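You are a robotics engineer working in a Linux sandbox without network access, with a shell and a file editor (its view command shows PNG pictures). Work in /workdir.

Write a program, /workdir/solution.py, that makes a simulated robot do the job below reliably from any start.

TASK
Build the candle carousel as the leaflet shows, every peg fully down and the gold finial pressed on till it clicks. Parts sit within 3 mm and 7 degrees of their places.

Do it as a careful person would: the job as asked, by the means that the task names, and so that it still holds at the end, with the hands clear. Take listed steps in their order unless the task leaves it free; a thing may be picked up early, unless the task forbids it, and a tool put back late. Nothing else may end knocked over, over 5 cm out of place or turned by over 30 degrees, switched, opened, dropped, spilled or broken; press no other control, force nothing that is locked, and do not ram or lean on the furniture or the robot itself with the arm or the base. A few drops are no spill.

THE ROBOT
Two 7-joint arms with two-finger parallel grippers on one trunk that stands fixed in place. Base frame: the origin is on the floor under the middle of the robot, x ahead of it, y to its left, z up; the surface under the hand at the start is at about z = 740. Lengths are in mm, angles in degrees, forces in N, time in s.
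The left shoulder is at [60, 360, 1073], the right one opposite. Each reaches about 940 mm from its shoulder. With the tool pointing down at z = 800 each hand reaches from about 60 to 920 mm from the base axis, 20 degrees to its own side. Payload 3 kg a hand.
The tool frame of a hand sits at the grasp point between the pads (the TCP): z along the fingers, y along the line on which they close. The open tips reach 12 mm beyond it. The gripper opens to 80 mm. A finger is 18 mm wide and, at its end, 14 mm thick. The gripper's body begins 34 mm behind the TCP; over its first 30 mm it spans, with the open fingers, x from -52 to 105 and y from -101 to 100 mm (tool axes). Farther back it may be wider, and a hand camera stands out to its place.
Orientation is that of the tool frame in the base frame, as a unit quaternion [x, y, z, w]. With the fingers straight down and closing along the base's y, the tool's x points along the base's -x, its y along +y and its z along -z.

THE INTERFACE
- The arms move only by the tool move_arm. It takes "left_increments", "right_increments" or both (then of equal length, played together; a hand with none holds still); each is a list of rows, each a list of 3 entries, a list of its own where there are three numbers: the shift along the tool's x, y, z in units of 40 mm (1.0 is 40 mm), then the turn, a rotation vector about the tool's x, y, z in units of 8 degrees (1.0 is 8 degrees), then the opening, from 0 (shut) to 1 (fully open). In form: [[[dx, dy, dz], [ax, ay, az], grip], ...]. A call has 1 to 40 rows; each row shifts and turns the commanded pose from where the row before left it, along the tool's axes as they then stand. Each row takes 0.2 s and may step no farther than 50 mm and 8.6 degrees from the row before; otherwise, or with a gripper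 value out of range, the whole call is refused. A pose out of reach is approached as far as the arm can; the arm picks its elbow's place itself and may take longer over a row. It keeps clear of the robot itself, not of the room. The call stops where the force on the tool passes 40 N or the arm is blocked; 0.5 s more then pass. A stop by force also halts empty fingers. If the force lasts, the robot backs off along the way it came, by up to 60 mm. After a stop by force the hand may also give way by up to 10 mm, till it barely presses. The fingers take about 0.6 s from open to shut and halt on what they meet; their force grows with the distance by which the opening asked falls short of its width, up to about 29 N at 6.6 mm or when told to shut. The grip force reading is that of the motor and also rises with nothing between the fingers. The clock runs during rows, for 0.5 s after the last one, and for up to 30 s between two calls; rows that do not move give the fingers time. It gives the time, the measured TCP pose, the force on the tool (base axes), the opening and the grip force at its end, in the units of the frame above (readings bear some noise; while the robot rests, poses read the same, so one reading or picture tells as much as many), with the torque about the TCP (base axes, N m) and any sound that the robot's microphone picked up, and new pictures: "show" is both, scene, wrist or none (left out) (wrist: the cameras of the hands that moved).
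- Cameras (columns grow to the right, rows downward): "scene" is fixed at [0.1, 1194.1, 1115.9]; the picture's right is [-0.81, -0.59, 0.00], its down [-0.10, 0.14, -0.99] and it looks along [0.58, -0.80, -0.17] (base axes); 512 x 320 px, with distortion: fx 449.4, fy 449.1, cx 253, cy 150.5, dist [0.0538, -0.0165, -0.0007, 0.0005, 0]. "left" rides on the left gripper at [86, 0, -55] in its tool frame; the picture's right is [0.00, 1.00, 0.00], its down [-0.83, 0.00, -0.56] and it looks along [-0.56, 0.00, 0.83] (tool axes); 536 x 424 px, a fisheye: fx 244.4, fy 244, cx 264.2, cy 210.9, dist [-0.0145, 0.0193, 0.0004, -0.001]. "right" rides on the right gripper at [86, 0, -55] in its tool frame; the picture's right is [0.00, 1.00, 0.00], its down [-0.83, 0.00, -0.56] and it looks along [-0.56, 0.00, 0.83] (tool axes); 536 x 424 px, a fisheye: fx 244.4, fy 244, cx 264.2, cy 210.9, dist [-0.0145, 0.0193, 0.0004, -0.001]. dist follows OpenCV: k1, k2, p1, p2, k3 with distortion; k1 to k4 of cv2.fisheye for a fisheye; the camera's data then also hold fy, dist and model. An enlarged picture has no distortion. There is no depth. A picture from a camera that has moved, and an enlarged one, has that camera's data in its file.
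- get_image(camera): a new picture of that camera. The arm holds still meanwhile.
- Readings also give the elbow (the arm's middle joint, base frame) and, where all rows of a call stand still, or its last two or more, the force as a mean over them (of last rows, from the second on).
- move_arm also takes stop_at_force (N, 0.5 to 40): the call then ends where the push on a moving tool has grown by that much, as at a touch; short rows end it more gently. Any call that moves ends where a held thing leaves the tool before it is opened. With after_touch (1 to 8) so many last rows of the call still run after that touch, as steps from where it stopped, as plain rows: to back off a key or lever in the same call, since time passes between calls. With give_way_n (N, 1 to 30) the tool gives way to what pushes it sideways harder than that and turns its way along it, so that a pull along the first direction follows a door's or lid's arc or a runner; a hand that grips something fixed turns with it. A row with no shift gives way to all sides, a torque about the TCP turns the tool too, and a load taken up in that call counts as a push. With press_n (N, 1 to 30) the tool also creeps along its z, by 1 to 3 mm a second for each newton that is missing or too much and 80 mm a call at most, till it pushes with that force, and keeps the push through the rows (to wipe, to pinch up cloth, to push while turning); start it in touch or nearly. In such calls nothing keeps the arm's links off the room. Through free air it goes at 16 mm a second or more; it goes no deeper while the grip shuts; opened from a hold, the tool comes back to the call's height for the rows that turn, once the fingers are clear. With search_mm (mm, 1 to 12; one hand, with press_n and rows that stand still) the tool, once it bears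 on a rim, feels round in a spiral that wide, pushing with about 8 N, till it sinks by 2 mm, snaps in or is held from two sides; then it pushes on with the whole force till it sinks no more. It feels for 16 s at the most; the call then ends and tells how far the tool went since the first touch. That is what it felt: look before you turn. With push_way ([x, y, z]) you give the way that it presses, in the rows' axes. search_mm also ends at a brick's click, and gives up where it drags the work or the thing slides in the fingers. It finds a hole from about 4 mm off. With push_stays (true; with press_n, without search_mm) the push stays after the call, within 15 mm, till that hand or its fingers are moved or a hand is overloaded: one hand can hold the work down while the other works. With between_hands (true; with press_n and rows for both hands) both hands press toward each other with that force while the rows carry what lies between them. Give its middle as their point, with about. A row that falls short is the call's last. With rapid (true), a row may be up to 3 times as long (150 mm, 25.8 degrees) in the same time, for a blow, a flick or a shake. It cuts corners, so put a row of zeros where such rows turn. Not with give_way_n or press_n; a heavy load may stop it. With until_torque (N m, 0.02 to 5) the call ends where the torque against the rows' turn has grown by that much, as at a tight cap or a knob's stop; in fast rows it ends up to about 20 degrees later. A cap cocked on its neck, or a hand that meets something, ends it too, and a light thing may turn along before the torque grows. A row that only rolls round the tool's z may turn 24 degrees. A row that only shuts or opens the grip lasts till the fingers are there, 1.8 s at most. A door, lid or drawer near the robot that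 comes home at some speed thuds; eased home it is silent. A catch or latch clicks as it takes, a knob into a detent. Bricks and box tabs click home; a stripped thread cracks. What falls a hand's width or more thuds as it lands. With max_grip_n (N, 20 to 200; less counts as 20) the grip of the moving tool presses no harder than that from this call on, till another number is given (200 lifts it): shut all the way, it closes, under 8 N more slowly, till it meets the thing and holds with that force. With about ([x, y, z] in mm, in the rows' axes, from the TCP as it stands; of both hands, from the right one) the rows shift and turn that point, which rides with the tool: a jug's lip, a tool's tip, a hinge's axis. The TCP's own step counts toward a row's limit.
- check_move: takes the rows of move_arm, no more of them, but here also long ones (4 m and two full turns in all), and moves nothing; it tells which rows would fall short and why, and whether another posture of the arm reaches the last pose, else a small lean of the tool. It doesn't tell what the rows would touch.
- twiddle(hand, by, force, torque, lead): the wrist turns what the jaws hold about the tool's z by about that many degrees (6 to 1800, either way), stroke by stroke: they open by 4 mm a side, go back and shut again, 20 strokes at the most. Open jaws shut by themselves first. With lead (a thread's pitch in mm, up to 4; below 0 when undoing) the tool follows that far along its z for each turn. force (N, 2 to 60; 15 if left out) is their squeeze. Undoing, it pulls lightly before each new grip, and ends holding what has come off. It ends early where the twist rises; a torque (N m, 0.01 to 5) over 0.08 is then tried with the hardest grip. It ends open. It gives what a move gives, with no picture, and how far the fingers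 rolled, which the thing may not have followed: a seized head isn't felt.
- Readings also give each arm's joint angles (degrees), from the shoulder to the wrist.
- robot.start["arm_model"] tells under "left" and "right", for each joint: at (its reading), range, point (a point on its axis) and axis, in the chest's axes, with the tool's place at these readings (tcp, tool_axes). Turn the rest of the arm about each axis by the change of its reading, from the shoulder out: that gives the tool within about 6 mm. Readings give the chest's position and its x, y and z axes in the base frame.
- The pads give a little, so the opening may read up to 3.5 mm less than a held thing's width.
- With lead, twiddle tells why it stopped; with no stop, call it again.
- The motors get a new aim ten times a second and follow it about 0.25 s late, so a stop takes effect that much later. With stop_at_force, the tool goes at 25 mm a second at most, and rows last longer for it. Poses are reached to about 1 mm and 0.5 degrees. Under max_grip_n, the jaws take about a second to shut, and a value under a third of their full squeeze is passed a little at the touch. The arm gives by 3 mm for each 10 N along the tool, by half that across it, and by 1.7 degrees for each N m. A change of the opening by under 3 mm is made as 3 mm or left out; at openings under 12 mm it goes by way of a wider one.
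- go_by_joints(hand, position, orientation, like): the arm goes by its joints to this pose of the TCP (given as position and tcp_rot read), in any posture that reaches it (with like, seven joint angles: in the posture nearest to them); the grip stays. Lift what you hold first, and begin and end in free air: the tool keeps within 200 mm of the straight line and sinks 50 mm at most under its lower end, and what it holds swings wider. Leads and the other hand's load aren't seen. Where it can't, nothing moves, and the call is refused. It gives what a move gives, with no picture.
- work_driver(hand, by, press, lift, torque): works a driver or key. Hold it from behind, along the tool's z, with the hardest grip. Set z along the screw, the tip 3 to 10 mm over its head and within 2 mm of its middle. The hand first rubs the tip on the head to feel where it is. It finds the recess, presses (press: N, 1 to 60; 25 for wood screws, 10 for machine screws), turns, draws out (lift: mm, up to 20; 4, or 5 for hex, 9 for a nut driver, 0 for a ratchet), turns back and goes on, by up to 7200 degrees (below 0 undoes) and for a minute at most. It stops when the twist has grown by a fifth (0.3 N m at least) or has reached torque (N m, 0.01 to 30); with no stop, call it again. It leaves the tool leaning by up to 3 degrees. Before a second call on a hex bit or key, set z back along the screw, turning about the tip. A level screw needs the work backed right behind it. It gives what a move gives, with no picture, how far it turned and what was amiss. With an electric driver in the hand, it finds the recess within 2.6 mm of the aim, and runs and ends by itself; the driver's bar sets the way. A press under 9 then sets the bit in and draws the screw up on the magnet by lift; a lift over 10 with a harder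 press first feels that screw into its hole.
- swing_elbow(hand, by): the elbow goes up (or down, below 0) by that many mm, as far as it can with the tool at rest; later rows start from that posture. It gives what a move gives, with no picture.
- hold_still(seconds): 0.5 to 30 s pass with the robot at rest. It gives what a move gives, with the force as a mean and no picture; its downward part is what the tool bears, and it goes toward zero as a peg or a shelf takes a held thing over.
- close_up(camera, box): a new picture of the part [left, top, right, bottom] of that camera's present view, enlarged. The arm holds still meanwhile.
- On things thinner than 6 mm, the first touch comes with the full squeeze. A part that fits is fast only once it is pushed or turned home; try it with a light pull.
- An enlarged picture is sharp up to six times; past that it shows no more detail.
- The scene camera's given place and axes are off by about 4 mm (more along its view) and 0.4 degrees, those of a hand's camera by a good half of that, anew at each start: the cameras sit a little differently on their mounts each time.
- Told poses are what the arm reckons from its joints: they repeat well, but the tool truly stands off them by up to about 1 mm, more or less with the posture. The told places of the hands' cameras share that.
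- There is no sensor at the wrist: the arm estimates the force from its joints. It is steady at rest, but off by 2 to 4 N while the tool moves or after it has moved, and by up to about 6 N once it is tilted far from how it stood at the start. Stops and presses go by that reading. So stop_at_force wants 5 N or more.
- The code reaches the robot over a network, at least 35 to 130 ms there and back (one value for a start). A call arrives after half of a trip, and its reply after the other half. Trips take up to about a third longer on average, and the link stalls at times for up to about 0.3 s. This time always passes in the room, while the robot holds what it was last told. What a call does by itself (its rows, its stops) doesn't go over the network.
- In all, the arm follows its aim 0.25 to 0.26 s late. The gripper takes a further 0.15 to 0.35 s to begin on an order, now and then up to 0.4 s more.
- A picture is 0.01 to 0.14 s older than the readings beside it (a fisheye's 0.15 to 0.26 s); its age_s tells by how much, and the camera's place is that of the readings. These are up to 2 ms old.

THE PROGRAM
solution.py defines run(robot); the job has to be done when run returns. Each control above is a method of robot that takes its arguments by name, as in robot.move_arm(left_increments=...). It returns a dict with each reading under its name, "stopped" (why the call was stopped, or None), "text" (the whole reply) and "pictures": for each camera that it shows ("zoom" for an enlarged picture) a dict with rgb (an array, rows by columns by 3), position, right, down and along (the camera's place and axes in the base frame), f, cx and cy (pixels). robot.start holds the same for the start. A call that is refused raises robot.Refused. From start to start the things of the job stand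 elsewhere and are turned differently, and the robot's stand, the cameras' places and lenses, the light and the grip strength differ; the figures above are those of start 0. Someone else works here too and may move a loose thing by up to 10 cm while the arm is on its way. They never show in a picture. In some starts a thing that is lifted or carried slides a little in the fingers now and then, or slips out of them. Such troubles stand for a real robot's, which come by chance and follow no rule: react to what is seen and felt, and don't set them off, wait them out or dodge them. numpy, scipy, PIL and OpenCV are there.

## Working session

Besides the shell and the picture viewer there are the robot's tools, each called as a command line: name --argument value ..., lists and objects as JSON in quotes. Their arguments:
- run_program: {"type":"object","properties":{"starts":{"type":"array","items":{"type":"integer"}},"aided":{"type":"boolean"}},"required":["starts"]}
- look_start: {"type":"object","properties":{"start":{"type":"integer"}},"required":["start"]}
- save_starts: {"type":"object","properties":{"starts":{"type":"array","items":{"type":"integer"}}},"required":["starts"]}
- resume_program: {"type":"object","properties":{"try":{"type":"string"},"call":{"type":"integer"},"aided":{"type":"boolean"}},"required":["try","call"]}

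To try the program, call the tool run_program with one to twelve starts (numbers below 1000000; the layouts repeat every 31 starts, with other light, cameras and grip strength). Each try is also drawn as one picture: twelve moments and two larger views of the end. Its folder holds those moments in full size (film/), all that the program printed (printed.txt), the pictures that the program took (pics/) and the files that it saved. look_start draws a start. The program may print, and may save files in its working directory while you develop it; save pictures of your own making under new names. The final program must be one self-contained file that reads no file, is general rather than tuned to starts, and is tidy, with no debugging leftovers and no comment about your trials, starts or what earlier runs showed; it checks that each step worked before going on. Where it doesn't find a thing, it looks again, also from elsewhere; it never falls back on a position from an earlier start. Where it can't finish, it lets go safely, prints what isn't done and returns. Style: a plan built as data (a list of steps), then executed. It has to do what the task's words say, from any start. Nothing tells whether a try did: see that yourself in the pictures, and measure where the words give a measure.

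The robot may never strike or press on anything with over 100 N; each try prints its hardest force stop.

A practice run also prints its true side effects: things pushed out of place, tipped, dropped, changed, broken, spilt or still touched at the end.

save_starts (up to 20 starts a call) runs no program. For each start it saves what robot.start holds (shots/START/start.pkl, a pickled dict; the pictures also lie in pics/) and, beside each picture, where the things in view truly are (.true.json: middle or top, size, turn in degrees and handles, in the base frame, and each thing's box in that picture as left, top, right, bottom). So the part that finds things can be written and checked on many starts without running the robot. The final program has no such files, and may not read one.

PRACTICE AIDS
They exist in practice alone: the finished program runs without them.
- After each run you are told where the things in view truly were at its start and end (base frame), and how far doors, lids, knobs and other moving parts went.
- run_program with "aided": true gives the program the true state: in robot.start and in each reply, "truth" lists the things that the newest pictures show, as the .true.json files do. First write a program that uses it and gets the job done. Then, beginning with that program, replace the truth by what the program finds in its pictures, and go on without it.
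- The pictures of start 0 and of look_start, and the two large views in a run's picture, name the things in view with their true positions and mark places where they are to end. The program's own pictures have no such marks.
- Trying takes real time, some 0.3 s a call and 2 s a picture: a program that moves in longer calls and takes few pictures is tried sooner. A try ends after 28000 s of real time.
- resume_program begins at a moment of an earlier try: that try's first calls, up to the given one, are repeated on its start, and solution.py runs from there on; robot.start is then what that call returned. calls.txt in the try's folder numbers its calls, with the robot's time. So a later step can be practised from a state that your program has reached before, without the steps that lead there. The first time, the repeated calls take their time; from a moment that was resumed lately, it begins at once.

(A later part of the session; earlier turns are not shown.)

```bash
cd /workdir; cat src/a_geometry.py src/c_parts.py src/e_hand.py src/g_kinds.py
```

```text
"""Builds the candle carousel: finds each part with the hand cameras, plans a grasp, sets it in and checks it."""
from copy import copy
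from dataclasses import dataclass, replace
from functools import cache, cached_property
from itertools import product as combinations

import cv2
import numpy as np
from numpy.linalg import inv, norm
from scipy.ndimage import maximum_filter1d
from scipy.optimize import linear_sum_assignment
from scipy.spatial import ConvexHull, cKDTree
from scipy.spatial.transform import Rotation

# ---------------------------------------------------------------- geometry (stacks of 4 x 4 poses; mm, degrees)

UP = np.array([0.0, 0.0, 1.0])
TABLE = 740.0    # the height of the table's top


def pose(rot=np.eye(3), at=(0, 0, 0)):
    T = np.zeros(np.broadcast_shapes(np.shape(rot)[:-2], np.shape(at)[:-1]) + (4, 4))
    T[..., :3, :3], T[..., :3, 3], T[..., 3, 3] = rot, at, 1
    return T


def shift(x=0.0, y=0.0, z=0.0):
    return pose(at=np.stack(np.broadcast_arrays(x, y, z), -1))


def spin(vector, about=(0, 0, 0)):
    """The turn by a rotation vector about a point."""
    vector, about = np.radians(vector), np.asarray(about, float)
    R = Rotation.from_rotvec(vector.reshape(-1, 3)).as_matrix().reshape(vector.shape + (3,))
    return pose(R, about - (R @ about[..., None])[..., 0])


def turn(axis, degrees):
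    return spin(np.multiply.outer(degrees, np.eye(3)['xyz'.index(axis)]))


def raised(T, height):
    return shift(z=height) @ T


def product(*stacks):
    """Every way of chaining one pose from each stack."""
    T = np.eye(4)[None]
    for stack in stacks:
        T = (T[:, None] @ np.reshape(stack, (1, -1, 4, 4))).reshape(-1, 4, 4)
    return T


def carry(T, points):
    points = np.asarray(points, float)
    return points @ np.swapaxes(T[..., :3, :3], -1, -2) + (T[..., :3, 3] if points.ndim == 1 else T[..., None, :3, 3])


def unit(v):
    return v / np.maximum(norm(v, axis=-1, keepdims=True), 1e-9)


def angle(a, b):
    return np.degrees(np.arccos(np.clip(np.sum(unit(a) * unit(b), -1), -1, 1)))


def rotation_of(T):
    vectors = Rotation.from_matrix(T[..., :3, :3].reshape(-1, 3, 3)).as_rotvec()
    return np.degrees(vectors).reshape(T.shape[:-2] + (3,))


def swing(a, b):
    """The smallest rotation vector that takes direction a to direction b."""
    return unit(np.cross(a, b)) * angle(a, b)[..., None]


def apart(A, B):
    """The distance and the angle between poses."""
    between = inv(A) @ B
    return norm(between[..., :3, 3], axis=-1), norm(rotation_of(between), axis=-1)


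def heading(T):
    return np.degrees(np.arctan2(T[..., 1, 0], T[..., 0, 0]))


def wrap(degrees, period=360):
    return (degrees + period / 2) % period - period / 2


def ring(radius, count, start=0.0):
    a = np.radians(start) + np.arange(count) * 2 * np.pi / count
    return radius * np.stack([np.cos(a), np.sin(a)], 1)


def round_about(count, start=0.0):
    return turn('z', start + np.arange(count) * 360 / count)


def corners(x, y, z):
    return np.array([(a, b, c) for a in x for b in y for c in z], float)


def round_of(points, radius):
    """The corners of a cube round each point."""
    return (np.reshape(points, (-1, 1, 3)) + corners(*[(-radius, radius)] * 3)).reshape(-1, 3)


def prism(outline, z0, z1):
    return np.array([(x, y, z) for z in (z0, z1) for x, y in outline], float)


SAME, DOWN = pose(), turn('y', 180)


def plinth_shape():
    shape = Shape(2).lathe([(94.3, 0, RED), (94.3, 3, RED), (92, 6, RED), (92, 20, WOOD)]).bore((0, 0), 3.1, 20)
    for hole, cup in zip(ring(68, 3), ring(74, 3, 60)):
        shape.bore(hole, 4.1, 20).lathe([(10.5, 20, GOLD), (10.5, 33, GOLD)], cup).bore(cup, 6.55, 33)
    return shape


def turntable_shape():
    shape = Shape(1.5).lathe([(2, 0, STEEL), (3, 2, STEEL), (3, 12, GOLD), (8, 12, GOLD), (8, 14, GREEN),
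                              (46, 14, GREEN), (46, 25, GREEN), (6, 25, WOOD), (6, 80.5, WOOD), (3, 85.5, STEEL),
                              (3, 138, STEEL), (1.8, 140, STEEL)])
    for hole in ring(30, 3, 60):
        shape.bore(hole, 3.1, 25).bore(hole, 3.1, 14, -1)
    return shape


def snowman_shape():
    return Shape(1).lathe([(2, 0, WOOD), (3, 2, WOOD), (3, 10, WHITE), (7.7, 10, WHITE), (11.45, 15.3, WHITE),
                           (11.45, 26, WHITE), (8.1, 31.9, RED), (9.3, 31.9, RED), (9.3, 35.4, RED),
                           (7.7, 35.4, WHITE), (8.9, 39, WHITE), (8.5, 45, WHITE), (6.6, 48.2, BLACK),
                           (9.75, 48.2, BLACK), (9.75, 50.2, BLACK), (6.15, 50.2, BLACK), (5.5, 60, BLACK)])


def pillar_shape():
    return Shape(1.2).lathe([(2, 0, WOOD), (4, 3, WOOD), (4, 12, RED), (8.45, 12, RED), (8.45, 23.8, RED), (6, 28.3, RED),
                             (8.4, 41.8, RED), (8.4, 62.2, RED), (6, 75.7, RED), (8.45, 80.2, RED), (8.45, 92, RED),
                             (4, 92, WOOD), (4, 101, WOOD), (2, 104, WOOD)])


def candle_shape():
    return Shape(1).lathe([(5.1, 0, WHITE), (6.4, 2, WHITE), (6.4, 52.9, WHITE), (2.4, 58.2, WHITE)])


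def canopy_shape():
    shape = Shape(1.5)
    arm = np.vstack([ring(12.5, 16, -90)[:9] + (68, 0), [(7.217, 12.5), (-0.01, 0), (7.217, -12.5)]])
    for T in round_about(3):
        shape.block(carry(T, prism(arm, 0, 8)), WOOD, RED)
    shape.joined()
    for hole, r in [((0, 0), 3.55)] + [(hole, 4.45) for hole in ring(68, 3)]:
        shape.bore(hole, r, 8).bore(hole, r, 0, -1)
    return shape


def hub_shape():
    shape = Shape(1).lathe([(27.85, 0, RED), (27.85, 24, RED), (3, 24, WOOD), (3, 31, WOOD), (2, 33, WOOD)])
    for T in round_about(6):
        shape.slot(carry(T, [(13.9, -2.6, 24), (24.1, -2.6, 24), (24.1, 2.6, 24), (13.9, 2.6, 24)]))
    return shape.bore((0, 0), 3.1, 0, -1)


def finial_shape():
    return Shape(1).lathe([(7.95, 0, GOLD), (7.95, 11, GOLD), (5.1, 14.9, GOLD), (10.45, 21.1, GOLD), (10.45, 30, GOLD),
                           (0.7, 42.2, GOLD)]).bore((0, 0), 3.3, 0, -1)


def vane_shape():
    blade = [(x, side * y) for x, y in ((35.4, 5.8), (99.1, 18.45), (104.7, 10)) for side in (1, -1)]
    shape = Shape(1.2).box(17.75, 0, 22.75, 4.4, 0, 9.9, WOOD).box(0, 0, 5, 2.45, -12, 0.01, WOOD)
    return shape.block(carry(shift(z=4.75) @ turn('x', 29), prism(blade, -1.15, 1.15)), WOOD).joined()


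def left_tray_shape():
    shape = Shape(2).box(0, 0, 149.7, 129.7, 0, 8, WOOD).box(-60, 90, 68, 13, 8, 21, WOOD)
    return shape.box(-105, -35, 13, 68, 8, 19.5, WOOD).box(85, 66, 23, 23, 8, 21, WOOD)


def right_tray_shape():
    shape = Shape(2).box(0, 0, 149.7, 129.7, 0, 8, WOOD).box(-65, -60, 63, 13, 8, 22, WOOD)
    for x in range(-125, 126, 50):
        shape.box(x, 110, 9, 10.5, 8, 22, WOOD).box(x, 73, 4, 2.3, 8, 21, WOOD)
    return shape


def leaflet_shape():
    return Shape(2).block(carry(shift(z=4.5) @ turn('y', 28.5), corners((0, 4), (-210, 210), (0, 298))), WHITE)


# ---------------------------------------------------------------- the hand

CAMERA = Shape(4).block(np.vstack([corners((25,), (-14, 14), (-105, -80)), corners((80, 108), (-15, 15), (-80, -45))]), BLACK)


def pads_shape(width):
    """The finger pads, with those edges that the hand's own camera sees sharply."""
    shape = Shape(0.5)
    for side in (-1, 1):
        shape.box(0, side * (width / 2 + 4.5), 8.5, 3.5, -4.3, 9.4, BLACK)
    shape.edges = shape.edges[:0]
    for ends in (((-9, 1, -4.8), (-9, 8, -4.8)), ((9, 1, 9.95), (9, 8.5, 9.95)),
                 ((9, 9.28, -4.3), (9, 9.28, 9.4)), ((-8.5, 8.24, -4.8), (8, 8.24, -4.8))):
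        for side in (-1, 1):
            shape.wire(*[(x, side * (width / 2 + y), z) for x, y, z in ends])
    return shape


@cache
def hand_shape(width):
    """The hand and wrist in the tool frame, with the fingers (the first four solids) that far apart."""
    shape, w = Shape(3), width / 2
    for side in (-1, 1):
        shape.block(corners((-9, 9), (side * w, side * (w + 14.5)), (-7, 12)), BLACK)
        shape.block(np.vstack([corners((-9, 9), (side * (w + 8), side * (w + 15)), (-3,)),
                               corners((-10.5, 10.5), (side * (w + 14), side * (w + 26)), (-20, -35))]), WHITE)
    shape.step = 5
    shape.block(np.vstack([corners((-20, 20), (-101, 101), (-34,)), corners((-28, 28), (-101, 101), (-105,))]), WHITE)
    shape.box(-40, 0, 12, 17, -82, -41, BLACK).box(0, 0, 30, 88, -145, -105, WHITE)
    shape.block(prism(ring(57, 12), -270, -105), WHITE)
    return shape


@cache
def hand_points(width):
    """Points all over the hand and its camera."""
    points = np.vstack([rows[:, :3] for shape in (hand_shape(width), CAMERA) for rows in (shape.edges, shape.skin)])
    tips = corners((-9, 0, 9), [side * (width / 2 + y) for side in (-1, 1) for y in (0, 7, 14.5)], (12,))
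    grain = np.where(points[:, 2:] > -30, 3, np.where(points[:, 2:] > -110, 6, 14))
    return np.vstack([tips, points[np.unique(np.hstack([points // grain, grain]), axis=0, return_index=True)[1]]])


# ---------------------------------------------------------------- the kinds of things

FREE, FLAT = (6, 6, 6, 20, 20, 20), (6, 6, 0.3, 0.2, 0.2, 10)


@dataclass(eq=False)
class Kind:
    """What all things of one sort share."""
    name: str
    shape: Shape
    count: int
    fold: int            # it looks the same after 1 / fold of a turn; 0 for a round thing
    key: tuple           # a point in it and that point's ink, to tell where to search
    rests: np.ndarray    # the ways it comes to rest
    pitch: float = 3.0   # the search's step
    slack: tuple = FREE
    yaws: float = 360    # the range of headings that is searched
    least: float = 0.27  # how well pictures must bear out a find

    @cached_property
    def points(self):
        return np.vstack([self.shape.skin[:, :3], self.shape.edges[:, :3]])

    @cached_property
    def radius(self):
        return norm(self.points - self.shape.middle, axis=1).max()

    @cached_property
    def resting(self):
        """Its poses on a surface at height 0, with the key point over the origin."""
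        poses = []
        for rest in self.rests:
            points, key = carry(rest, self.points), carry(rest, self.key[:3])
            span = self.yaws if abs(rest[2, 2]) < 0.999 or self.fold == 1 else 360 / self.fold if self.fold else 1
            step = np.degrees(1.7 * self.pitch / norm((points - key)[:, :2], axis=1).max())
            yaws = turn('z', np.arange(-span / 2, span / 2, step))
            poses.append(yaws @ shift(-key[0], -key[1], -points[:, 2].min()) @ rest)
        return np.concatenate(poses)


def tipped(*degrees, axis='y'):
    return turn(axis, np.array(degrees, float))


LEAFLET = Kind('leaflet', leaflet_shape(), 1, 1, (30, 0, 55, WHITE), tipped(0), 12, FLAT, 50)
LEFT_TRAY = Kind('left tray', left_tray_shape(), 1, 1, (-30, 20, 8, WOOD), tipped(0), 12, FLAT)
RIGHT_TRAY = Kind('right tray', right_tray_shape(), 1, 1, (0, -20, 8, WOOD), tipped(0), 12, FLAT)
PLINTH = Kind('plinth', plinth_shape(), 1, 3, (60, 35, 20, WOOD), tipped(0), 6, FLAT)
TURNTABLE = Kind('turntable', turntable_shape(), 1, 3, (0, 0, 25, GREEN), tipped(0, 18, 110), 6)
SNOWMAN = Kind('snowman', snowman_shape(), 3, 0, (0, 0, 22, WHITE), tipped(0, 68, 94))
PILLAR = Kind('pillar', pillar_shape(), 3, 0, (0, 0, 52, RED), tipped(0, 90))
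CANDLE = Kind('candle', candle_shape(), 3, 0, (0, 0, 35, WHITE), tipped(0, 90))
CANOPY = Kind('canopy', canopy_shape(), 1, 3, (0, 0, 8, WOOD), tipped(0), 5)
HUB = Kind('hub', hub_shape(), 1, 6, (0, 0, 12, RED), tipped(0, 14, 90, 162), 4)
FINIAL = Kind('finial', finial_shape(), 1, 0, (0, 0, 24, GOLD), tipped(0, 84))
VANE = Kind('vane', vane_shape(), 6, 1, (50, 0, 5, WOOD),
            tipped(8, -5, 3, 0, -7, -6) @ tipped(-31, -81, 158, 131, 90, -125, axis='x'), 4.5, least=0.38)
OVER = spin((180, 0, 0), (0, 0, 4.85))    # after this turn only its tenon tells a vane from what it was
TRAYS = LEFT_TRAY, RIGHT_TRAY
FITTINGS = LEAFLET, *TRAYS, PLINTH
PARTS = TURNTABLE, HUB, PILLAR, CANOPY, FINIAL, SNOWMAN, CANDLE, VANE
LEFT_PARTS = TURNTABLE, PILLAR, CANOPY, SNOWMAN    # those that come on the left tray

# Where the trays hold parts, and how well a picture must bear out that one is there.
HOLDERS = {TURNTABLE: (LEFT_TRAY, product(shift(85, 66, 9), round_about(12)[:4]), 0.4),
           PILLAR: (LEFT_TRAY, shift([-115, -60, -5], 90, 9), 0.15),
           CANOPY: (LEFT_TRAY, shift([5], -52, 16), 0.4),
           CANDLE: (RIGHT_TRAY, shift([-115, -65, -15], -60, 8.5), 0.2),
           VANE: (RIGHT_TRAY, shift(np.arange(-125, 126, 50), 110, 23.6) @ turn('z', -90) @ turn('y', 3), 0.38)}
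```

```bash
cd /workdir; cat src/f_arm.py src/k_work.py
```

```text
# ---------------------------------------------------------------- the arms

UPPER_ARM, FOREARM, WRIST_OFFSET, HAND_LENGTH = 326.6, 392.8, 88, 207
LONGEST = 714    # the distance from shoulder to wrist that is not to be passed


class Trouble(Exception):
    """A step did not go as it should."""


def across(v, axis):
    return v - axis * np.sum(v * axis, -1, keepdims=True)


class Arm:
    """One arm: its reach, its moves, its fingers and its camera."""

    def __init__(self, robot, side):
        self.robot, self.side, self.reading = robot, side, robot.start
        self.sign = 1 if side == 'left' else -1
        chest = pose(np.transpose(robot.start['chest axes']), robot.start['chest position'])
        self.shoulder = carry(chest, robot.start['arm_model'][side]['point'][0])
        self.home = shift(620, 540 * self.sign, 1140) @ DOWN
        self.lens, self.mount, self.opening = robot.start['pictures'][side], MOUNT, self.width()
        self.gains = white_balance(self.lens)
        self.aim = self.told()               # the pose that the arm has last been told to hold
        self.load, self.hold = None, None    # the thing in the fingers, and the grip on it
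        self.trying, self.failures = None, []    # the pose that it is working toward, and those that came to nothing
        self.heard, self.offsets = '', []    # the sounds since it took the thing; how the camera's told place was off

    def read(self, name):
        return np.array(self.reading[f'{self.side}_{name}'], float)

    def told(self):
        return pose(Rotation.from_quat(self.read('tcp_rot')).as_matrix(), self.read('position'))

    def width(self):
        return float(self.read('width'))

    # Reach

    def wrist(self, T):
        """With the elbow up: the place of the wrist, and the way from there along the forearm."""
        z = T[..., :3, 2]
        back = T[..., :3, 3] - HAND_LENGTH * z
        forearm = self.shoulder - back
        for _ in range(3):
            inward = self.shoulder - back - WRIST_OFFSET * unit(across(forearm, z))
            span = norm(inward, axis=-1, keepdims=True)
            rise = np.arccos(np.clip((FOREARM ** 2 + span ** 2 - UPPER_ARM ** 2) / (2 * FOREARM * span), -1, 1)) + 0.2
            forearm = np.cos(rise) * unit(inward) + np.sin(rise) * unit(across(UP, unit(inward)))
        return self.shoulder - inward, forearm

    def posture(self, T):
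        """The wrist's distance from the shoulder, its bend, and the winding of the last joint."""
        wrist, forearm = self.wrist(T)
        x, y = np.sum(forearm * T[..., :3, 0], -1), np.sum(forearm * T[..., :3, 1], -1)
        winding = wrap(np.degrees(np.arctan2(y, x)) + 45 * self.sign) - 45 * self.sign
        return norm(wrist - self.shoulder, axis=-1), angle(-forearm, T[..., :3, 2]), winding

    def plain_joints(self, T):
        """The joint angles for a pose with the elbow straight up."""
        (wrist, forearm), (span, bend, winding) = self.wrist(T), self.posture(T)
        out, under = wrist - self.shoulder, unit(across(-UP, forearm))
        cosines = [(UPPER_ARM ** 2 + b ** 2 - c ** 2) / (2 * UPPER_ARM * b) for b, c in ((span, FOREARM), (FOREARM, span))]
        at_shoulder, at_elbow = np.degrees(np.arccos(np.clip(cosines, -1, 1)))
        sweep, roll = np.degrees(np.arctan2([out[1], T[:3, 2] @ np.cross(under, forearm)], [out[0], T[:3, 2] @ under]))
        return np.array([-self.sign * sweep, angle(out, UP) - at_shoulder - 14.6, 0, 206.7 - at_elbow,
                         -self.sign * roll, bend, self.sign * winding])

    def wound_up(self):
        return np.abs(self.read('joint angles') - self.plain_joints(self.aim))[[0, 2]].max() > 55

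    def strain(self, T, lenient=False):
        """How near the poses are to the arm's limits; infinite beyond them."""
        span, bend, winding = self.posture(T)
        nearness = np.stack([(span - LONGEST) / 50 + 1, (400 - span) / 110, (50 - bend) / 35, (bend - 115) / 35,
                             (np.abs(winding + 45 * self.sign) - 100) / 55])
        return np.where(nearness.max(0) < 1 + 0.08 * lenient, 1.5 * np.sum(np.maximum(nearness, 0) ** 2, 0), np.inf)

    def misgivings(self, poses):
        """A cost for each earlier failure near the poses."""
        return sum(3 * (norm((poses - T)[:, :3] / (0.4, 0.4, 0.4, 25), axis=(1, 2)) < 1) for T in self.failures)

    def drawn_in(self, T):
        """The poses, drawn toward the shoulder where the arm is too short for them."""
        inward = self.shoulder - self.wrist(T)[0]
        return pose(at=unit(inward) * np.maximum(norm(inward, axis=-1, keepdims=True) - LONGEST - 2, 0)) @ T

    # Moves

    def split(self, T):
        """A pose as position, lean and a yaw that is counted the way the last joint winds."""
        lean, out = swing(-UP, T[:3, 2]), T[:3, 3] - self.shoulder
        near = np.degrees(np.arctan2(out[1], out[0])) + self.posture(T)[2]
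        return np.array([*T[:3, 3], *lean, near + wrap(heading(spin(-lean) @ T @ DOWN) - near)])

    def line(self, start, end, pace=45.0):
        """Poses from start to end, a row's length apart."""
        a, b = self.split(start), self.split(end)
        if apart(start, end)[1] < 20:
            b[6] = a[6] + wrap(b[6] - a[6])
        count = int(np.ceil(max(norm((b - a)[:3]) / pace, norm((b - a)[3:]) / min(pace, 7.5), 1)))
        v = a + (b - a) * np.linspace(0, 1, count + 1)[1:, None]
        return pose(at=v[:, :3]) @ spin(v[:, 3:6]) @ turn('z', v[:, 6]) @ DOWN

    def path(self, stops, pace=45.0):
        return np.concatenate([self.line(a, b, pace) for a, b in zip([self.aim, *stops], stops)])

    def rows(self, path):
        steps = inv(np.concatenate([[self.aim], path[:-1]])) @ path
        grip = float(np.clip(self.opening / 80, 0, 1))
        rows = [[(step[:3, 3] / 40).tolist(), (rotation_of(step) / 8).tolist(), grip] for step in steps]
        return {f'{self.side}_increments': rows}

    def reaches(self, *stops):
        path = self.path(stops)
        reply = self.robot.check_move(**self.rows(path[::-1 - (len(path) - 1) // 40][::-1]))
        if 'fall short' in reply['text']: LOG.append(('   ' + reply['text'][:260], 0, stops[-1], 'reach'))  #DEV
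        return 'fall short' not in reply['text']

    def note(self, reply, T):
        """Takes in the reply to a move to T; tells whether the tool got there."""
        self.reading, self.heard = reply, self.heard + str(reply.get('heard', ''))
        miss = inv(T) @ self.told()
        arrived = not reply['stopped'] and norm(miss[:3, 3]) < 5 and norm(rotation_of(miss)) < 4
        self.aim = T @ pose(at=miss[:3, 3] / 4) @ spin(rotation_of(miss) / 4) if arrived else self.told()
        if self.load and self.width() < max(0.4 * self.hold['width'], self.hold['width'] - 12):
            self.load.state, self.load.T, self.load = 'lost', self.told(), None
            raise Trouble(f'a part slipped out of the {self.side} hand')
        return arrived

    def go(self, *stops, pace=45.0, **options):
        """Moves through the poses; tells whether it got to the last one."""
        path = self.path(stops, pace)
        parts = [path[first:first + 40] for first in range(0, len(path), 40)]
        return all(self.note(self.robot.move_arm(**self.rows(part), **options), part[-1]) for part in parts)

    def swing_to(self, T):
        """Goes to a pose by the joints, in a plain elbow-up posture; tells whether it got there."""
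        try:
            reply = self.robot.go_by_joints(hand=self.side, position=T[:3, 3].tolist(), like=self.plain_joints(T).tolist(),
                                            orientation=Rotation.from_matrix(T[:3, :3]).as_quat().tolist())
        except self.robot.Refused:
            return False
        arrived = self.note(reply, T)
        self.aim = self.told()
        return arrived

    def lift_elbow(self):
        return self.note(self.robot.swing_elbow(hand=self.side, by=200), self.aim)

    def lower(self, level, force, pace=1.5):
        """Goes straight down to a level, or till it bears on something with that force; gives the level it got to."""
        for _ in range(4):
            before = self.told()[2, 3]
            if self.go(raised(self.aim, level - self.aim[2, 3]), pace=pace, stop_at_force=force):
                break
            if before - self.told()[2, 3] < 0.8:
                break
        return self.told()[2, 3]

    def fingers(self, opening):
        self.opening = opening
        self.go(self.aim)

    def points(self):
        """Points all over the hand and what it holds, in the tool's axes."""
        load = [carry(inv(self.hold['held']), self.load.kind.points[::4])] if self.load else []
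        return np.vstack([hand_points(round(self.width())), *load])

    # The camera

    def seen(self, picture):
        picture = {**picture, 'rgb': np.minimum(picture['rgb'] * self.gains, 255 * self.gains.min())}
        tool = camera_pose(picture) @ inv(MOUNT)
        self.offsets.append((self.told() - tool)[:3, 3])
        tool = pose(at=np.median(self.offsets, 0)) @ tool
        return View(picture, tool @ self.mount, place_planes(tool, hand_shape(round(self.width())).solids), tool)

    def view(self):
        return self.seen(self.robot.get_image(camera=self.side)['pictures'][self.side])

    def zoom(self, points):
        """An enlarged picture that takes in the points."""
        wide = View(self.lens, self.told() @ self.mount)
        uv = np.clip(wide.project(points), 0, wide.size)
        middle, half = (uv.min(0) + uv.max(0)) / 2, np.maximum(np.ptp(uv, axis=0) / 2, 30)
        box = np.clip([middle - half, middle + half + 1], 0, wide.size).astype(int).ravel().tolist()
        return self.seen(self.robot.close_up(camera=self.side, box=box)['pictures']['zoom'])

    def close_view(self, *regions):
        """An enlarged picture that takes in the regions and what the hand holds."""
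        load = [carry(self.told() @ inv(self.hold['held']), self.load.kind.points)] if self.load else []
        return self.zoom(np.vstack([*regions, *load]))

    def station(self, centre, distance):
        """A pose from which the camera looks down on a point, past the fingers."""
        stands = pose(at=centre) @ turn('y', np.arange(15, -45, -5)) @ DOWN
        stands = stands @ shift(*(distance * np.array([0.31, 0, -0.95]) - MOUNT[:3, 3]))
        return self.drawn_in(stands[np.argmin(np.minimum(self.strain(stands), 9) + 0.07 * np.arange(len(stands)))])

    def calibrate(self):
        """Finds how the camera truly sits, from the finger pads in its picture, if they show well."""
        self.fingers(44)
        width = self.width()
        pads, view = pads_shape(width), self.zoom(carry(self.told(), corners((-14, 14), (-38, 38), (-12, 14))))
        view.hand = NOTHING
        T = polish(pads, view.tool, [view], (4, 3, 2, 1, 0.5), (4, 4, 4, 0.01, 0.01, 0.01))
        T = fit(pads, T, [view], (0.6, 0.4, 0.2, 0.15, 0.15), (4, 4, 4, 0.1, 0.1, 0.15))
        self.fingers(80)
        LOG.append(('pads', rate(pads, T[None], [view], 0.25)[0], inv(view.tool) @ T, 'calibrate'))  #DEV
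        if rate(pads, T[None], [view], 0.25)[0] > 0.6:
            self.mount = inv(T) @ view.T

    def sheet(self, centre, half):
        """A sharp picture of the square of table round a point."""
        quarters = [corners((-15 * i, half * i), (-15 * j, half * j), (0,)) for i in (-1, 1) for j in (-1, 1)]
        tiles = quarters if half > 150 else [np.vstack(quarters)]
        return mosaic(self.view(), [self.zoom(centre + tile) for tile in tiles], centre, half, 0.6)


# ---------------------------------------------------------------- getting about and finding things

HIGH = 1090    # a height at which a hand and its load clear everything


class Surveyor:
    """The two arms as they move over the table and look at it."""

    def __init__(self, robot):
        self.scene, self.arms = Scene(), [Arm(robot, 'left'), Arm(robot, 'right')]
        self.troubles = 0    # how often something has gone wrong; each time it looks from somewhere else

    def other(self, arm):
        return self.arms[arm is self.arms[0]]

    def holder(self):
        return next((arm for arm in self.arms if arm.load), None)

    def route(self, arm, start, end):
        """Stops that lead up from a pose, across over everything, and down to another; a part is carried low."""
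        line, room, points = np.concatenate([[start], arm.line(start, end, 20)]), Room(self.scene.but()), arm.points()
        levels = line[:, 2, 3] + [room.rise(T, points) + 20 for T in line]
        levels[[0, -1]] = np.maximum(levels, line[:, 2, 3])[[0, -1]]
        if arm.load:
            levels = maximum_filter1d(levels, 5)
            line[:, 2, 3] = np.minimum(np.maximum.accumulate(levels), np.maximum.accumulate(levels[::-1])[::-1])
        else:
            line = line[[0, -1]]
            line[:, 2, 3] = levels.max()
        line = arm.drawn_in(line)
        return line[0], *line, line[-1], end, end, end, end

    def unwind(self, arm, T):
        """Goes up and then by the joints, in a plain posture, to high over a pose."""
        arm.go(arm.drawn_in(raised(arm.aim, max(0, HIGH - arm.aim[2, 3]))))
        over = arm.drawn_in(raised(T, max(0, HIGH - T[2, 3])))
        if not arm.swing_to(over):
            arm.go(arm.home)
            arm.swing_to(arm.home) or arm.lift_elbow() and arm.swing_to(arm.home)
            arm.swing_to(over)

    def fly(self, arm, T):
        """Takes the hand to a pose, over everything."""
        if arm.wound_up() or not arm.reaches(*self.route(arm, arm.aim, T)):
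            self.unwind(arm, T)
            if not arm.reaches(*self.route(arm, arm.aim, T)):
                raise Trouble(f'the {arm.side} hand cannot reach its place')
        if not arm.go(*self.route(arm, arm.aim, T)):
            raise Trouble(f'the {arm.side} hand did not get to its place')

    def park(self, arm):
        if apart(arm.aim, arm.home)[0] > 20:
            self.fly(arm, arm.home)

    def travel(self, arm, T):
        """Takes the hand to a pose, by the short way if it is near and there is room."""
        distance, turning = apart(arm.aim, T)
        if distance < 60 and turning < 10 and Room(self.scene.but()).rise(arm.line(arm.aim, T, 10), arm.points(), 2) < 0:
            if arm.go(T, T, T, T, pace=30):
                return
        self.park(self.other(arm))
        self.fly(arm, T)

    def look(self, arm, T, region):
        """Two close pictures of a region: from beside a pose, then from the pose or as near above it as there is room."""
        room = Room(self.scene.but())
        asides = pose(at=np.outer((1, -1), 38 * unit(across(T[:3, 1], UP)))) @ T
        rises = np.array([max(0, room.rise(arm.line(P, T, 10), arm.points(), 3) + 4, room.rise(P, arm.points(), 3) + 4)
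                          for P in asides])
        side = np.argmin(rises / 20 + np.minimum(arm.strain(asides), 9))
        self.travel(arm, arm.drawn_in(raised(asides[side], rises[side])))
        views = [arm.close_view(region)]
        T = raised(T, max(0, room.rise(T, arm.points(), 3) + 4))
        over = raised(T, arm.aim[2, 3] - T[2, 3])
        if not arm.go(*[over] * int(rises[side] > 0), T, T, T, T, pace=30):
            raise Trouble(f'the {arm.side} hand did not get to its place')
        return views + [arm.close_view(region)]

    def sheets(self, centre, half, attempt=0, count=2):
        """Sharp pictures of the square of table round a point; each attempt takes them from other places."""
        arm, views = self.holder() or self.arms[int(centre[1] < 0)], []
        centre = np.array([*centre[:2], TABLE + 8])
        for side in (1, -1)[:count]:
            aside = carry(turn('z', 50 * attempt), (0, 100 * side * arm.sign, 0))
            self.travel(arm, arm.station(centre + aside, 390))
            views.append(arm.sheet(centre, half))
        return views

    def overview(self, attempt):
        """Finds the table, the trays, the plinth and the leaflet from high above."""
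        views = []
        for arm in self.arms:
            station = arm.station(np.array([700 - 50 * attempt, (250 + 40 * attempt) * arm.sign, TABLE]), 460)
            arm.go(raised(arm.aim, max(0, HIGH - arm.aim[2, 3])), station)
            if arm.mount is MOUNT:
                arm.calibrate()
            views.append(mosaic(arm.view(), [], np.array([700, 270 * arm.sign, TABLE + 8]), 540, 1.5))
        self.scene.find_table(views)
        return all([self.scene.search(kind, views, 0.15) for kind in FITTINGS])

    def survey_tray(self, board, tray):
        """Finds a tray's exact pose and the parts that belong on it; gives the pictures."""
        views, board.kind = self.sheets(board.T[:3, 3], 250), tray
        self.scene.correct(board, product(board.T, FLIPS), views)
        for kind in PARTS:
            if (kind in LEFT_PARTS) == (tray is LEFT_TRAY):
                self.scene.search(kind, views)
        return [view.bare() for view in views]

    def survey(self):
        """Finds everything on the table."""
        scene = self.scene
        any(self.overview(attempt) and all(arm.mount is not MOUNT for arm in self.arms) for attempt in range(3))
        boards = sorted(scene.all(*TRAYS), key=lambda t: t.T[1, 3])
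        if len(boards) < 2 or not scene.all(PLINTH):
            raise Trouble('the trays and the plinth were not found')
        scene.table[:max(0, int(scene.front()) - 80 - CORNER[0])] = 0
        sheets = [self.survey_tray(board, tray) for board, tray in zip(boards, (RIGHT_TRAY, LEFT_TRAY))]
        (plinth,) = scene.all(PLINTH)
        sheets.append(self.sheets(plinth.T[:3, 3], 150, count=1))
        scene.correct(plinth, product(plinth.T, round_about(12)[:4]), sheets[-1])
        for kind in PARTS:
            if not any(scene.search(kind, [view.bare() for view in views]) for views in sheets):
                self.look_for(kind)

    def scan(self, centre, attempt):
        """Looks over the table round a point, for things that have gone from there and for things that are missing."""
        scene, views = self.scene, self.sheets(centre, 250, attempt)
        for thing in scene.all(*TRAYS, PLINTH):
            if norm((thing.middle - centre)[:2]) < 200:
                scene.follow(thing, views)
        near = [t for t in scene.all(*PARTS, state='loose') if np.abs(t.middle - centre)[:2].max() < 220]
        scene.forget([t for t in near if refine(t.kind, t.T, views, scene.but(t), 1.5, FREE)[0] < 0.3])
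        for kind in PARTS:
            scene.search(kind, views)

    def look_for(self, kind):
        """Looks for the missing things of a kind: where they were lost, then all over the table; tells if all are known."""
        scene, lost = self.scene, self.scene.all(kind, state='lost')
        scene.forget(lost)
        trays = [t.middle for t in sorted(scene.all(*TRAYS), key=lambda t: t.T[1, 3])]
        places = [t.middle for t in lost] + trays[::-1 if kind in LEFT_PARTS else 1]
        plinth = scene.all(PLINTH)[0].middle
        places += [plinth * (0, 1, 1) + (trays[0][0] - 40, y, 0) for y in (0, 520, -520)]
        for attempt, centre in enumerate(places[:1] * len(lost) + places):
            if len(scene.all(kind)) < kind.count:
                self.scan(centre, attempt + self.troubles + 1)
        if len(scene.all(kind)) < kind.count:
            scene.ghosts.clear()
        return len(scene.all(kind)) == kind.count
```

```bash
cd /workdir; cat src/j_plan.py
```

```text
# ---------------------------------------------------------------- the leaflet

@dataclass(eq=False)
class Step:
    """One line of the leaflet: the parts of a kind go into their seats in a base."""
    kind: Kind
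    base: Kind
    seats: np.ndarray    # the parts' poses in the base's axes
    depth: float         # how far a part goes in
    knob: tuple          # the point of a part on which to press it home
    gap: float = 20      # the height over the hole from which the camera sees both
    sag: float = 0       # by how many degrees its own weight tips it in its seat
    clicks: bool = False

    @cached_property
    def tip(self):
        """The point of a part that goes in first."""
        return self.kind.points[:, 2].min() * UP

    @cached_property
    def mouth(self):
        """Where that point enters, in the axes of the seat."""
        return self.tip + self.depth * UP


def in_ring(radius, count, start, z):
    return round_about(count, start) @ shift(radius, 0, z)


STEPS = [Step(TURNTABLE, PLINTH, in_ring(0, 1, 0, 8), 12, (0, 0, 140), gap=45),
         Step(SNOWMAN, TURNTABLE, in_ring(30, 3, 60, 15), 10, (0, 0, 60)),
         Step(PILLAR, PLINTH, in_ring(68, 3, 0, 8), 12, (0, 0, 104)),
         Step(CANDLE, PLINTH, in_ring(74, 3, 60, 20), 13, (0, 0, 58)),
         Step(CANOPY, PLINTH, in_ring(0, 1, 0, 100), 48, (32, 0, 8), gap=30),
         Step(HUB, PLINTH, in_ring(0, 1, 30, 130), 18, (0, 0, 33), gap=45),
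         Step(FINIAL, HUB, in_ring(0, 1, 0, 24), 9, (0, 0, 42), clicks=True),
         Step(VANE, HUB, in_ring(19, 6, 0, 24), 12, (3, 0, 10), sag=2)]


def step_of(thing):
    return next(step for step in STEPS if step.kind is thing.kind)


def seats_of(scene, step):
    """The seats of a step in the base frame, upright."""
    base = scene.all(step.base)[0]
    return pose(at=(base.T @ step.seats)[:, :3, 3]) @ turn('z', heading(base.T) + heading(step.seats))


def free_seats(scene, step):
    built = scene.all(step.kind, state='built')
    return np.array([T for T in seats_of(scene, step) if all(norm((T - t.T)[:3, 3]) > 9 for t in built)])


# ---------------------------------------------------------------- choosing a grasp

APPROACH = 22    # how far the fingers come in along their own line


class Room:
    """The space that the things leave for a hand that comes from above; a lenient room asks for less margin."""

    def __init__(self, things, lenient=False):
        self.lenient, self.maps = lenient, np.repeat([relief(things)], 6, 0)
        for growth in (1, 2, 3, 4, 5):
            self.maps[growth] = cv2.dilate(self.maps[growth - 1], disc(growth))

    @staticmethod
    def levels(points, level):
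        """The map for each point of a hand: the wider apart the points, the more the things are grown."""
        return np.maximum(level, 3 * (points[:, 2] < -33) + 2 * (points[:, 2] < -110))

    def rise(self, poses, points, level=5):
        """How far the poses must rise for the points to pass over everything."""
        P = carry(poses, points)
        return (self.maps[(self.levels(points, level), *cells(P))] - P[..., 2]).max()

    def crowding(self, poses, points):
        """A cost for how near the hand's points come to things; infinite where they would touch."""
        P, body = carry(poses.astype(np.float32), points.astype(np.float32)), points[:, 2] < -33
        (i, j), cost = cells(P), np.zeros(len(poses))
        for level, price in ((3, 0.3), (2, 1.0), (1, 3.0), (0, np.inf)) if self.lenient else ((3, 0.3), (2, 1.0), (1, np.inf)):
            margin = np.where(body, 1 + 3 * level, 0.8 * level - 0.1 - 3 * (level == 0))
            cost[(self.maps[self.levels(points, level + 2 * body), i, j] + margin > P[..., 2]).any(1)] = price
        return cost

    def cost(self, arm, poses, grips, cost, around=None):
        """Adds to a cost that of each pose (one row for each grip); the hand is to come in from a way back, around."""
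        tilt = angle(poses[..., :3, 2], -UP)
        cost = np.where(tilt < 91 + 5 * self.lenient, cost + 0.6 * (tilt / 45) ** 2, np.inf)
        todo = np.isfinite(cost)
        cost[todo] += self.arm_cost(arm, poses[todo])
        for width, opening in np.unique(grips[['width', 'opening']]).tolist():
            closed, opened = hand_points(width), hand_points(opening)
            checks = [(self, 0, opened[opened[:, 2] > 5]), (self, 0, closed[closed[:, 2] > -33]), (self, 0, opened)]
            for room, back, points in checks + [(around, APPROACH, opened)] * bool(around):
                todo = np.isfinite(cost) & ((grips['width'] == width) & (grips['opening'] == opening))[:, None]
                batches = np.array_split(poses[todo] @ shift(z=-back), 1 + todo.sum() // 200)
                cost[todo] += np.concatenate([room.crowding(batch, points) for batch in batches]) * 0.7
        return cost

    def arm_cost(self, arm, poses):
        """A cost for the arm's strain and for earlier failures at the poses; infinite where it would touch things."""
        cost = np.maximum(arm.strain(poses, self.lenient), arm.strain(raised(poses, 50), self.lenient)) + arm.misgivings(poses)
        wrist, forearm = arm.wrist(poses)
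        rim = np.vstack([prism(ring(65, 12), -45, -45)[:12], prism(ring(30, 6), -75, -75)[:6]])
        for centre in (wrist[:, None], (wrist + 120 * forearm)[:, None]):
            cost[(self.maps[-1 - self.lenient][cells(centre + rim)] > (centre + rim)[..., 2] + 5 * self.lenient).any(1)] = np.inf
        return cost


@dataclass(eq=False)
class Grasp:
    thing: Thing
    arm: Arm
    grip: np.void
    tool: np.ndarray
    seat: np.ndarray    # the seat that it is meant for


def blindness(step, grip):
    """A cost for how badly the camera sees the mouth of the hole past the part and the fingers."""
    mouth, camera = step.tip - step.gap * UP, grip['held'] @ MOUNT
    solids = np.concatenate([step.kind.shape.solids, place_planes(grip['held'], hand_shape(int(grip['width'])).solids)])
    sight = camera[:3, 3] - mouth
    slope = angle(sight, UP)
    unseen = hidden(mouth[None], camera[:3, 3], solids)[0] or angle(-sight, camera[:3, 2]) > 45
    return 4 * unseen + ((slope - np.clip(slope, 30, 75)) / 15) ** 2


TURNINGS = product(spin(np.array([(x, y, 0) for x in range(-90, 91, 15) for y in range(-45, 46, 15)])), round_about(24), DOWN)
SLIDES = [(0, -30), (-30, 0), (-25, -25), (0, -60), (-60, 0), (-45, -45), (-60, 30), (0, -90), (-90, 0), (-85, -40), (-115, 0)]
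HANDING, DETOUR, NEVER = 6, 9, 30    # the costs of handing a vane over, of any other change of grip, and of no way


class Planner:
    """Weighs the ways to take the parts of a step and to set them in."""

    def __init__(self, scene, arms, step):
        self.scene, self.arms, self.step, self.room = scene, arms, step, Room(scene.but())
        self.grips, self.seats, self.turns = grips_of(step.kind), free_seats(scene, step), likenesses(step.kind)

    def least(self, room, arm, poses, grips, name, cost, around=None):
        """For each grip and pose of the part, the least cost of the hand there, and the part's likeness for it."""
        tools = product(poses, self.turns)[None] @ grips[name][:, None]
        cost = room.cost(arm, tools, grips, cost[:, None], around).reshape(len(grips), len(poses), -1)
        return cost.min(2), poses @ self.turns[cost.argmin(2)]

    def settings(self, room, arm, grips):
        """For each grip and free seat, the least cost of setting the part in, and the part's pose then."""
        own = np.array([blindness(self.step, grip) if grip['firm'] else np.inf for grip in grips])
        cost, poses = self.least(room, arm, self.seats, grips, 'held', own)
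        return np.where(cost < 11 + 6 * room.lenient, cost, np.inf), poses

    @cached_property
    def direct(self):
        """For each arm, grip and free seat, the cost of setting the part in at once."""
        _, first, index = unique_holds(self.grips)
        return np.array([self.settings(self.room, arm, self.grips[first])[0][index] for arm in self.arms])

    @cached_property
    def handed(self):
        """The same, if a part that is held loosely may be passed to the other hand first."""
        cost = self.direct.copy()
        for givers, takers in passes(self.step.kind):
            cost[:, givers] = HANDING + self.direct[::-1, takers].min(1, keepdims=True, initial=np.inf)
        return cost

    @cached_property
    def onward(self):
        """The same, if the grip may be changed in any way."""
        return np.minimum(self.handed, DETOUR + np.minimum(self.direct.min((0, 1)), 10))

    def takings(self, thing, others, grips, last=None):
        """For each arm and grip, the least cost of taking the thing, and the tool's pose then."""
        room, around, T = Room(others), Room(others + [thing]), levelled(thing.kind, thing.T)[None]
        own = np.where(thing.racked & ~(are_square(grips) & grips['firm']), np.inf, grips['cost'])
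        cost, poses = zip(*[self.least(room, arm, T, grips, 'tool', own, around) for arm in self.arms])
        cost, tools = np.array(cost)[..., 0], np.array(poses)[:, :, 0] @ grips['tool']
        if last:
            cost += np.minimum(apart(last.tool, tools)[1] / 40, 1.5)
            cost[int(last.arm is self.arms[0])] += 1.5
        return cost, tools

    def priorities(self, things, costs):
        """What it costs to go on with each thing and seat, with a view to the things and seats that are then left."""
        built = carry(self.seats, self.step.kind.points[::40])[..., :2]
        hindrance = np.array([1 - cKDTree(t.points[:, :2]).query(built)[0].min(1) / 120 for t in things]).clip(0)
        total = costs ** 2 + 3 * costs + 30 * (hindrance.sum(0) - hindrance - hindrance.sum(1, keepdims=True) / 2)
        for t, s in np.ndindex(costs.shape):
            rest = np.delete(np.delete(costs, t, 0), s, 1) ** 2
            total[t, s] += rest[linear_sum_assignment(rest)].sum()
        return total

    def choose(self, things, last=None, aside=False):
        """The best grasp to go on with, or to lay a thing aside with; it keeps near the last one, if given."""
        endwise = aside * (self.step.kind.fold == 0) * (angle(self.grips['held'][:, None, :3, 2], -UP) < 40)
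        for grips, onward in ((self.grips, self.onward + DETOUR * endwise),
                              (grips_of(self.step.kind, True), self.onward.max((0, 1)))):
            if not len(grips):
                break
            taking, tools = map(np.array, zip(*[self.takings(t, self.scene.but(t), grips, last) for t in things]))
            total = taking[..., None] + onward + (2 * (apart(self.seats, last.seat)[0] > 9) if last else 0)
            best = total.min((1, 2))
            order = self.priorities(things, np.minimum(best, NEVER + self.onward.min((0, 1))))
            order[[last is not None and t is last.thing for t in things]] -= 40
            if np.isfinite(best).any():
                t, s = np.unravel_index(np.where(np.isfinite(best), order, np.inf).argmin(), best.shape)
                a, g = np.unravel_index(total[t, ..., s].argmin(), taking[t].shape)
                return Grasp(things[t], self.arms[a], grips[g], tools[t, a, g], self.seats[s])
        return None

    def tray_move(self, tray, things):
        """A short slide of a tray, clear of everything else, after which things on it can be taken; or None."""
        load = self.scene.carried_by(tray)
        rest, things = self.scene.but(*load), [t for t in things if t in load]
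        rim, heights = tray.points[(np.abs(tray.kind.points[:, :2]) > (149, 129)).any(1)][::7], Room(rest).maps[3]
        overhang, ways = beyond(tray, np.vstack([t.points for t in load])), [(10.0 * len(things), None)]
        for move in shift(*np.transpose(SLIDES)):
            swept = np.vstack([rim, overhang]) + np.linspace(0, 1, 8)[1:, None, None] * move[:3, 3]
            clear = (heights[cells(beyond(tray, swept))] == TABLE).all() and self.scene.table[cells(carry(move, overhang))].all()
            if clear and norm(move[:3, 3]) / 25 + 2 * len(things) < min(way[0] for way in ways):
                moved = {t: replace(t, T=move @ t.T) for t in load}
                costs = [self.takings(moved[t], rest + [moved[o] for o in load if o is not t], self.grips)[0] for t in things]
                ways.append((sum(min(cost.min() + 1, 10) for cost in costs) + norm(move[:3, 3]) / 25, move))
        return min(ways, key=lambda way: way[0])[1]

    def seat_for(self, arm, wanted):
        """The pose in which to set in the part that is held, in the wanted seat if that can be done."""
        (cost,), (poses,) = self.settings(Room(self.scene.but(), True), arm, arm.hold[None])
        return poses[np.argmin(cost + 4 * (apart(poses, wanted)[0] > 9))] if np.isfinite(cost.min()) else None

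    def handover(self, giver):
        """The giver's pose and the other hand's grip for passing a part on, if that brings it nearer to its seat."""
        a = int(giver is self.arms[0])
        onward = (self.handed if giver.hold['firm'] or self.step.kind is VANE else self.onward)[a].min(1)
        cost = np.where(are_square(self.grips), onward + self.grips['cost'], np.inf)
        plinth = self.scene.all(PLINTH)[0].T[:3, 3]
        meetings = shift(plinth[0], plinth[1] - np.copysign(170, plinth[1] - giver.load.T[1, 3]), 1030) @ TURNINGS
        best = np.inf, None
        for g in np.argsort(cost)[:np.isfinite(cost).sum()]:
            if cost[g] + 1 > best[0]:
                break
            taken = self.grips[[g] * len(self.turns)]
            taken['tool'] = taken['held'] = self.turns @ taken['tool']
            room = elbow_room(giver.hold, taken['held'], self.grips[g]['opening'])
            for k in np.flatnonzero(room > 0.7):
                tools = meetings @ inv(giver.hold['held']) @ taken['held'][k]
                facing = unit(tools[:, :3, 2] - meetings[:, :3, 2])[:, 1] * giver.sign
                total = np.where((facing > 0.6) & (tools[:, 2, 2] < 0.1), cost[g] + 4 * (1 - facing) + 6 * (1 - room[k]), np.inf)
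                for arm, poses in ((giver, meetings), (self.arms[a], tools)):
                    total += np.maximum(arm.strain(poses), arm.strain(poses @ shift(z=-100)))
                    total += (1 + poses[:, 2, 2]) ** 2 + arm.misgivings(poses)
                if total.min() < best[0]:
                    best = total.min(), (meetings[total.argmin()], taken[k])
        return best[1]

    def spots(self, arm, count=3):
        """Flat places within easy reach, well away from anything tall."""
        heights, radius = self.room.maps[1], self.step.kind.radius
        level = (cv2.morphologyEx(heights, cv2.MORPH_GRADIENT, np.ones((3, 3))) < 1) & (heights < TABLE + 10)
        level &= cv2.distanceTransform(np.uint8(relief(self.scene.all(*TRAYS, PLINTH)) == TABLE), cv2.DIST_L2, 5) < 110
        level[:int(self.scene.front()) - CORNER[0]] = False
        flat = cv2.distanceTransform(np.uint8(level) & cv2.erode(self.scene.table, disc(30)), cv2.DIST_L2, 5)
        tall = (heights > TABLE + 35) | (relief(self.scene.all(PLINTH)) > TABLE)
        free = cv2.distanceTransform(np.uint8(~tall), cv2.DIST_L2, 5)
        places = np.mgrid[0:CELLS[0]:10, 0:CELLS[1]:10].reshape(2, -1).T + CORNER
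        at = cells(places)
        merit = (np.minimum(flat[at], radius + 30) + 0.3 * np.minimum(free[at], 150)
                 - 0.2 * np.maximum(norm(places - arm.shoulder[:2], axis=1) - 600, 0) - 1000 * (flat[at] < 0.8 * radius))
        spots = []
        while len(spots) < count and merit.max() > -500:
            spots.append([*places[merit.argmax()], heights[at][merit.argmax()]])
            merit[norm(places - spots[-1][:2], axis=1) < 90] = -1000
        return np.reshape(spots, (-1, 3))

    def laying(self, arm, final=False, anyhow=False):
        """The pose in which to lay down the part that is held; if final, the next grip must be fit for setting it in."""
        kind = self.step.kind
        rests = kind.rests[-1:] if kind.fold == 0 else kind.rests
        if anyhow:
            rests = (DOWN @ inv(pose(arm.hold['held'][:3, :3])))[None]
        middles, lows = carry(rests, kind.shape.middle), carry(rests, kind.points)[..., 2].min(1)
        poses = product(pose(at=self.spots(arm)), round_about(8), shift(-middles[:, 0], -middles[:, 1], -lows) @ rests)
        drops = np.array([1, 5, 10])
        (now,), (turned,) = self.least(self.room, arm, product(shift(z=drops), poses), arm.hold[None], 'held', np.zeros(1))
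        now = now.reshape(len(drops), -1) + drops[:, None] / 4
        can = np.flatnonzero(np.isfinite(now.min(0)))
        if not len(can):
            return None
        later = np.full(len(can), float(NEVER))
        for hand, onward in zip(self.arms, (self.direct if final else self.onward).min(2)):
            useful = onward < DETOUR + self.direct.min()
            if useful.any():
                cost = self.grips['cost'][useful] + onward[useful]
                later = np.minimum(later, self.least(self.room, hand, poses[can], self.grips[useful], 'tool', cost)[0].min(0))
        k = np.argmin(later + now.min(0)[can])
        if final and later[k] > DETOUR + self.direct.min():
            return None
        return turned.reshape(len(drops), -1, 4, 4)[now[:, can[k]].argmin(), can[k]]
```

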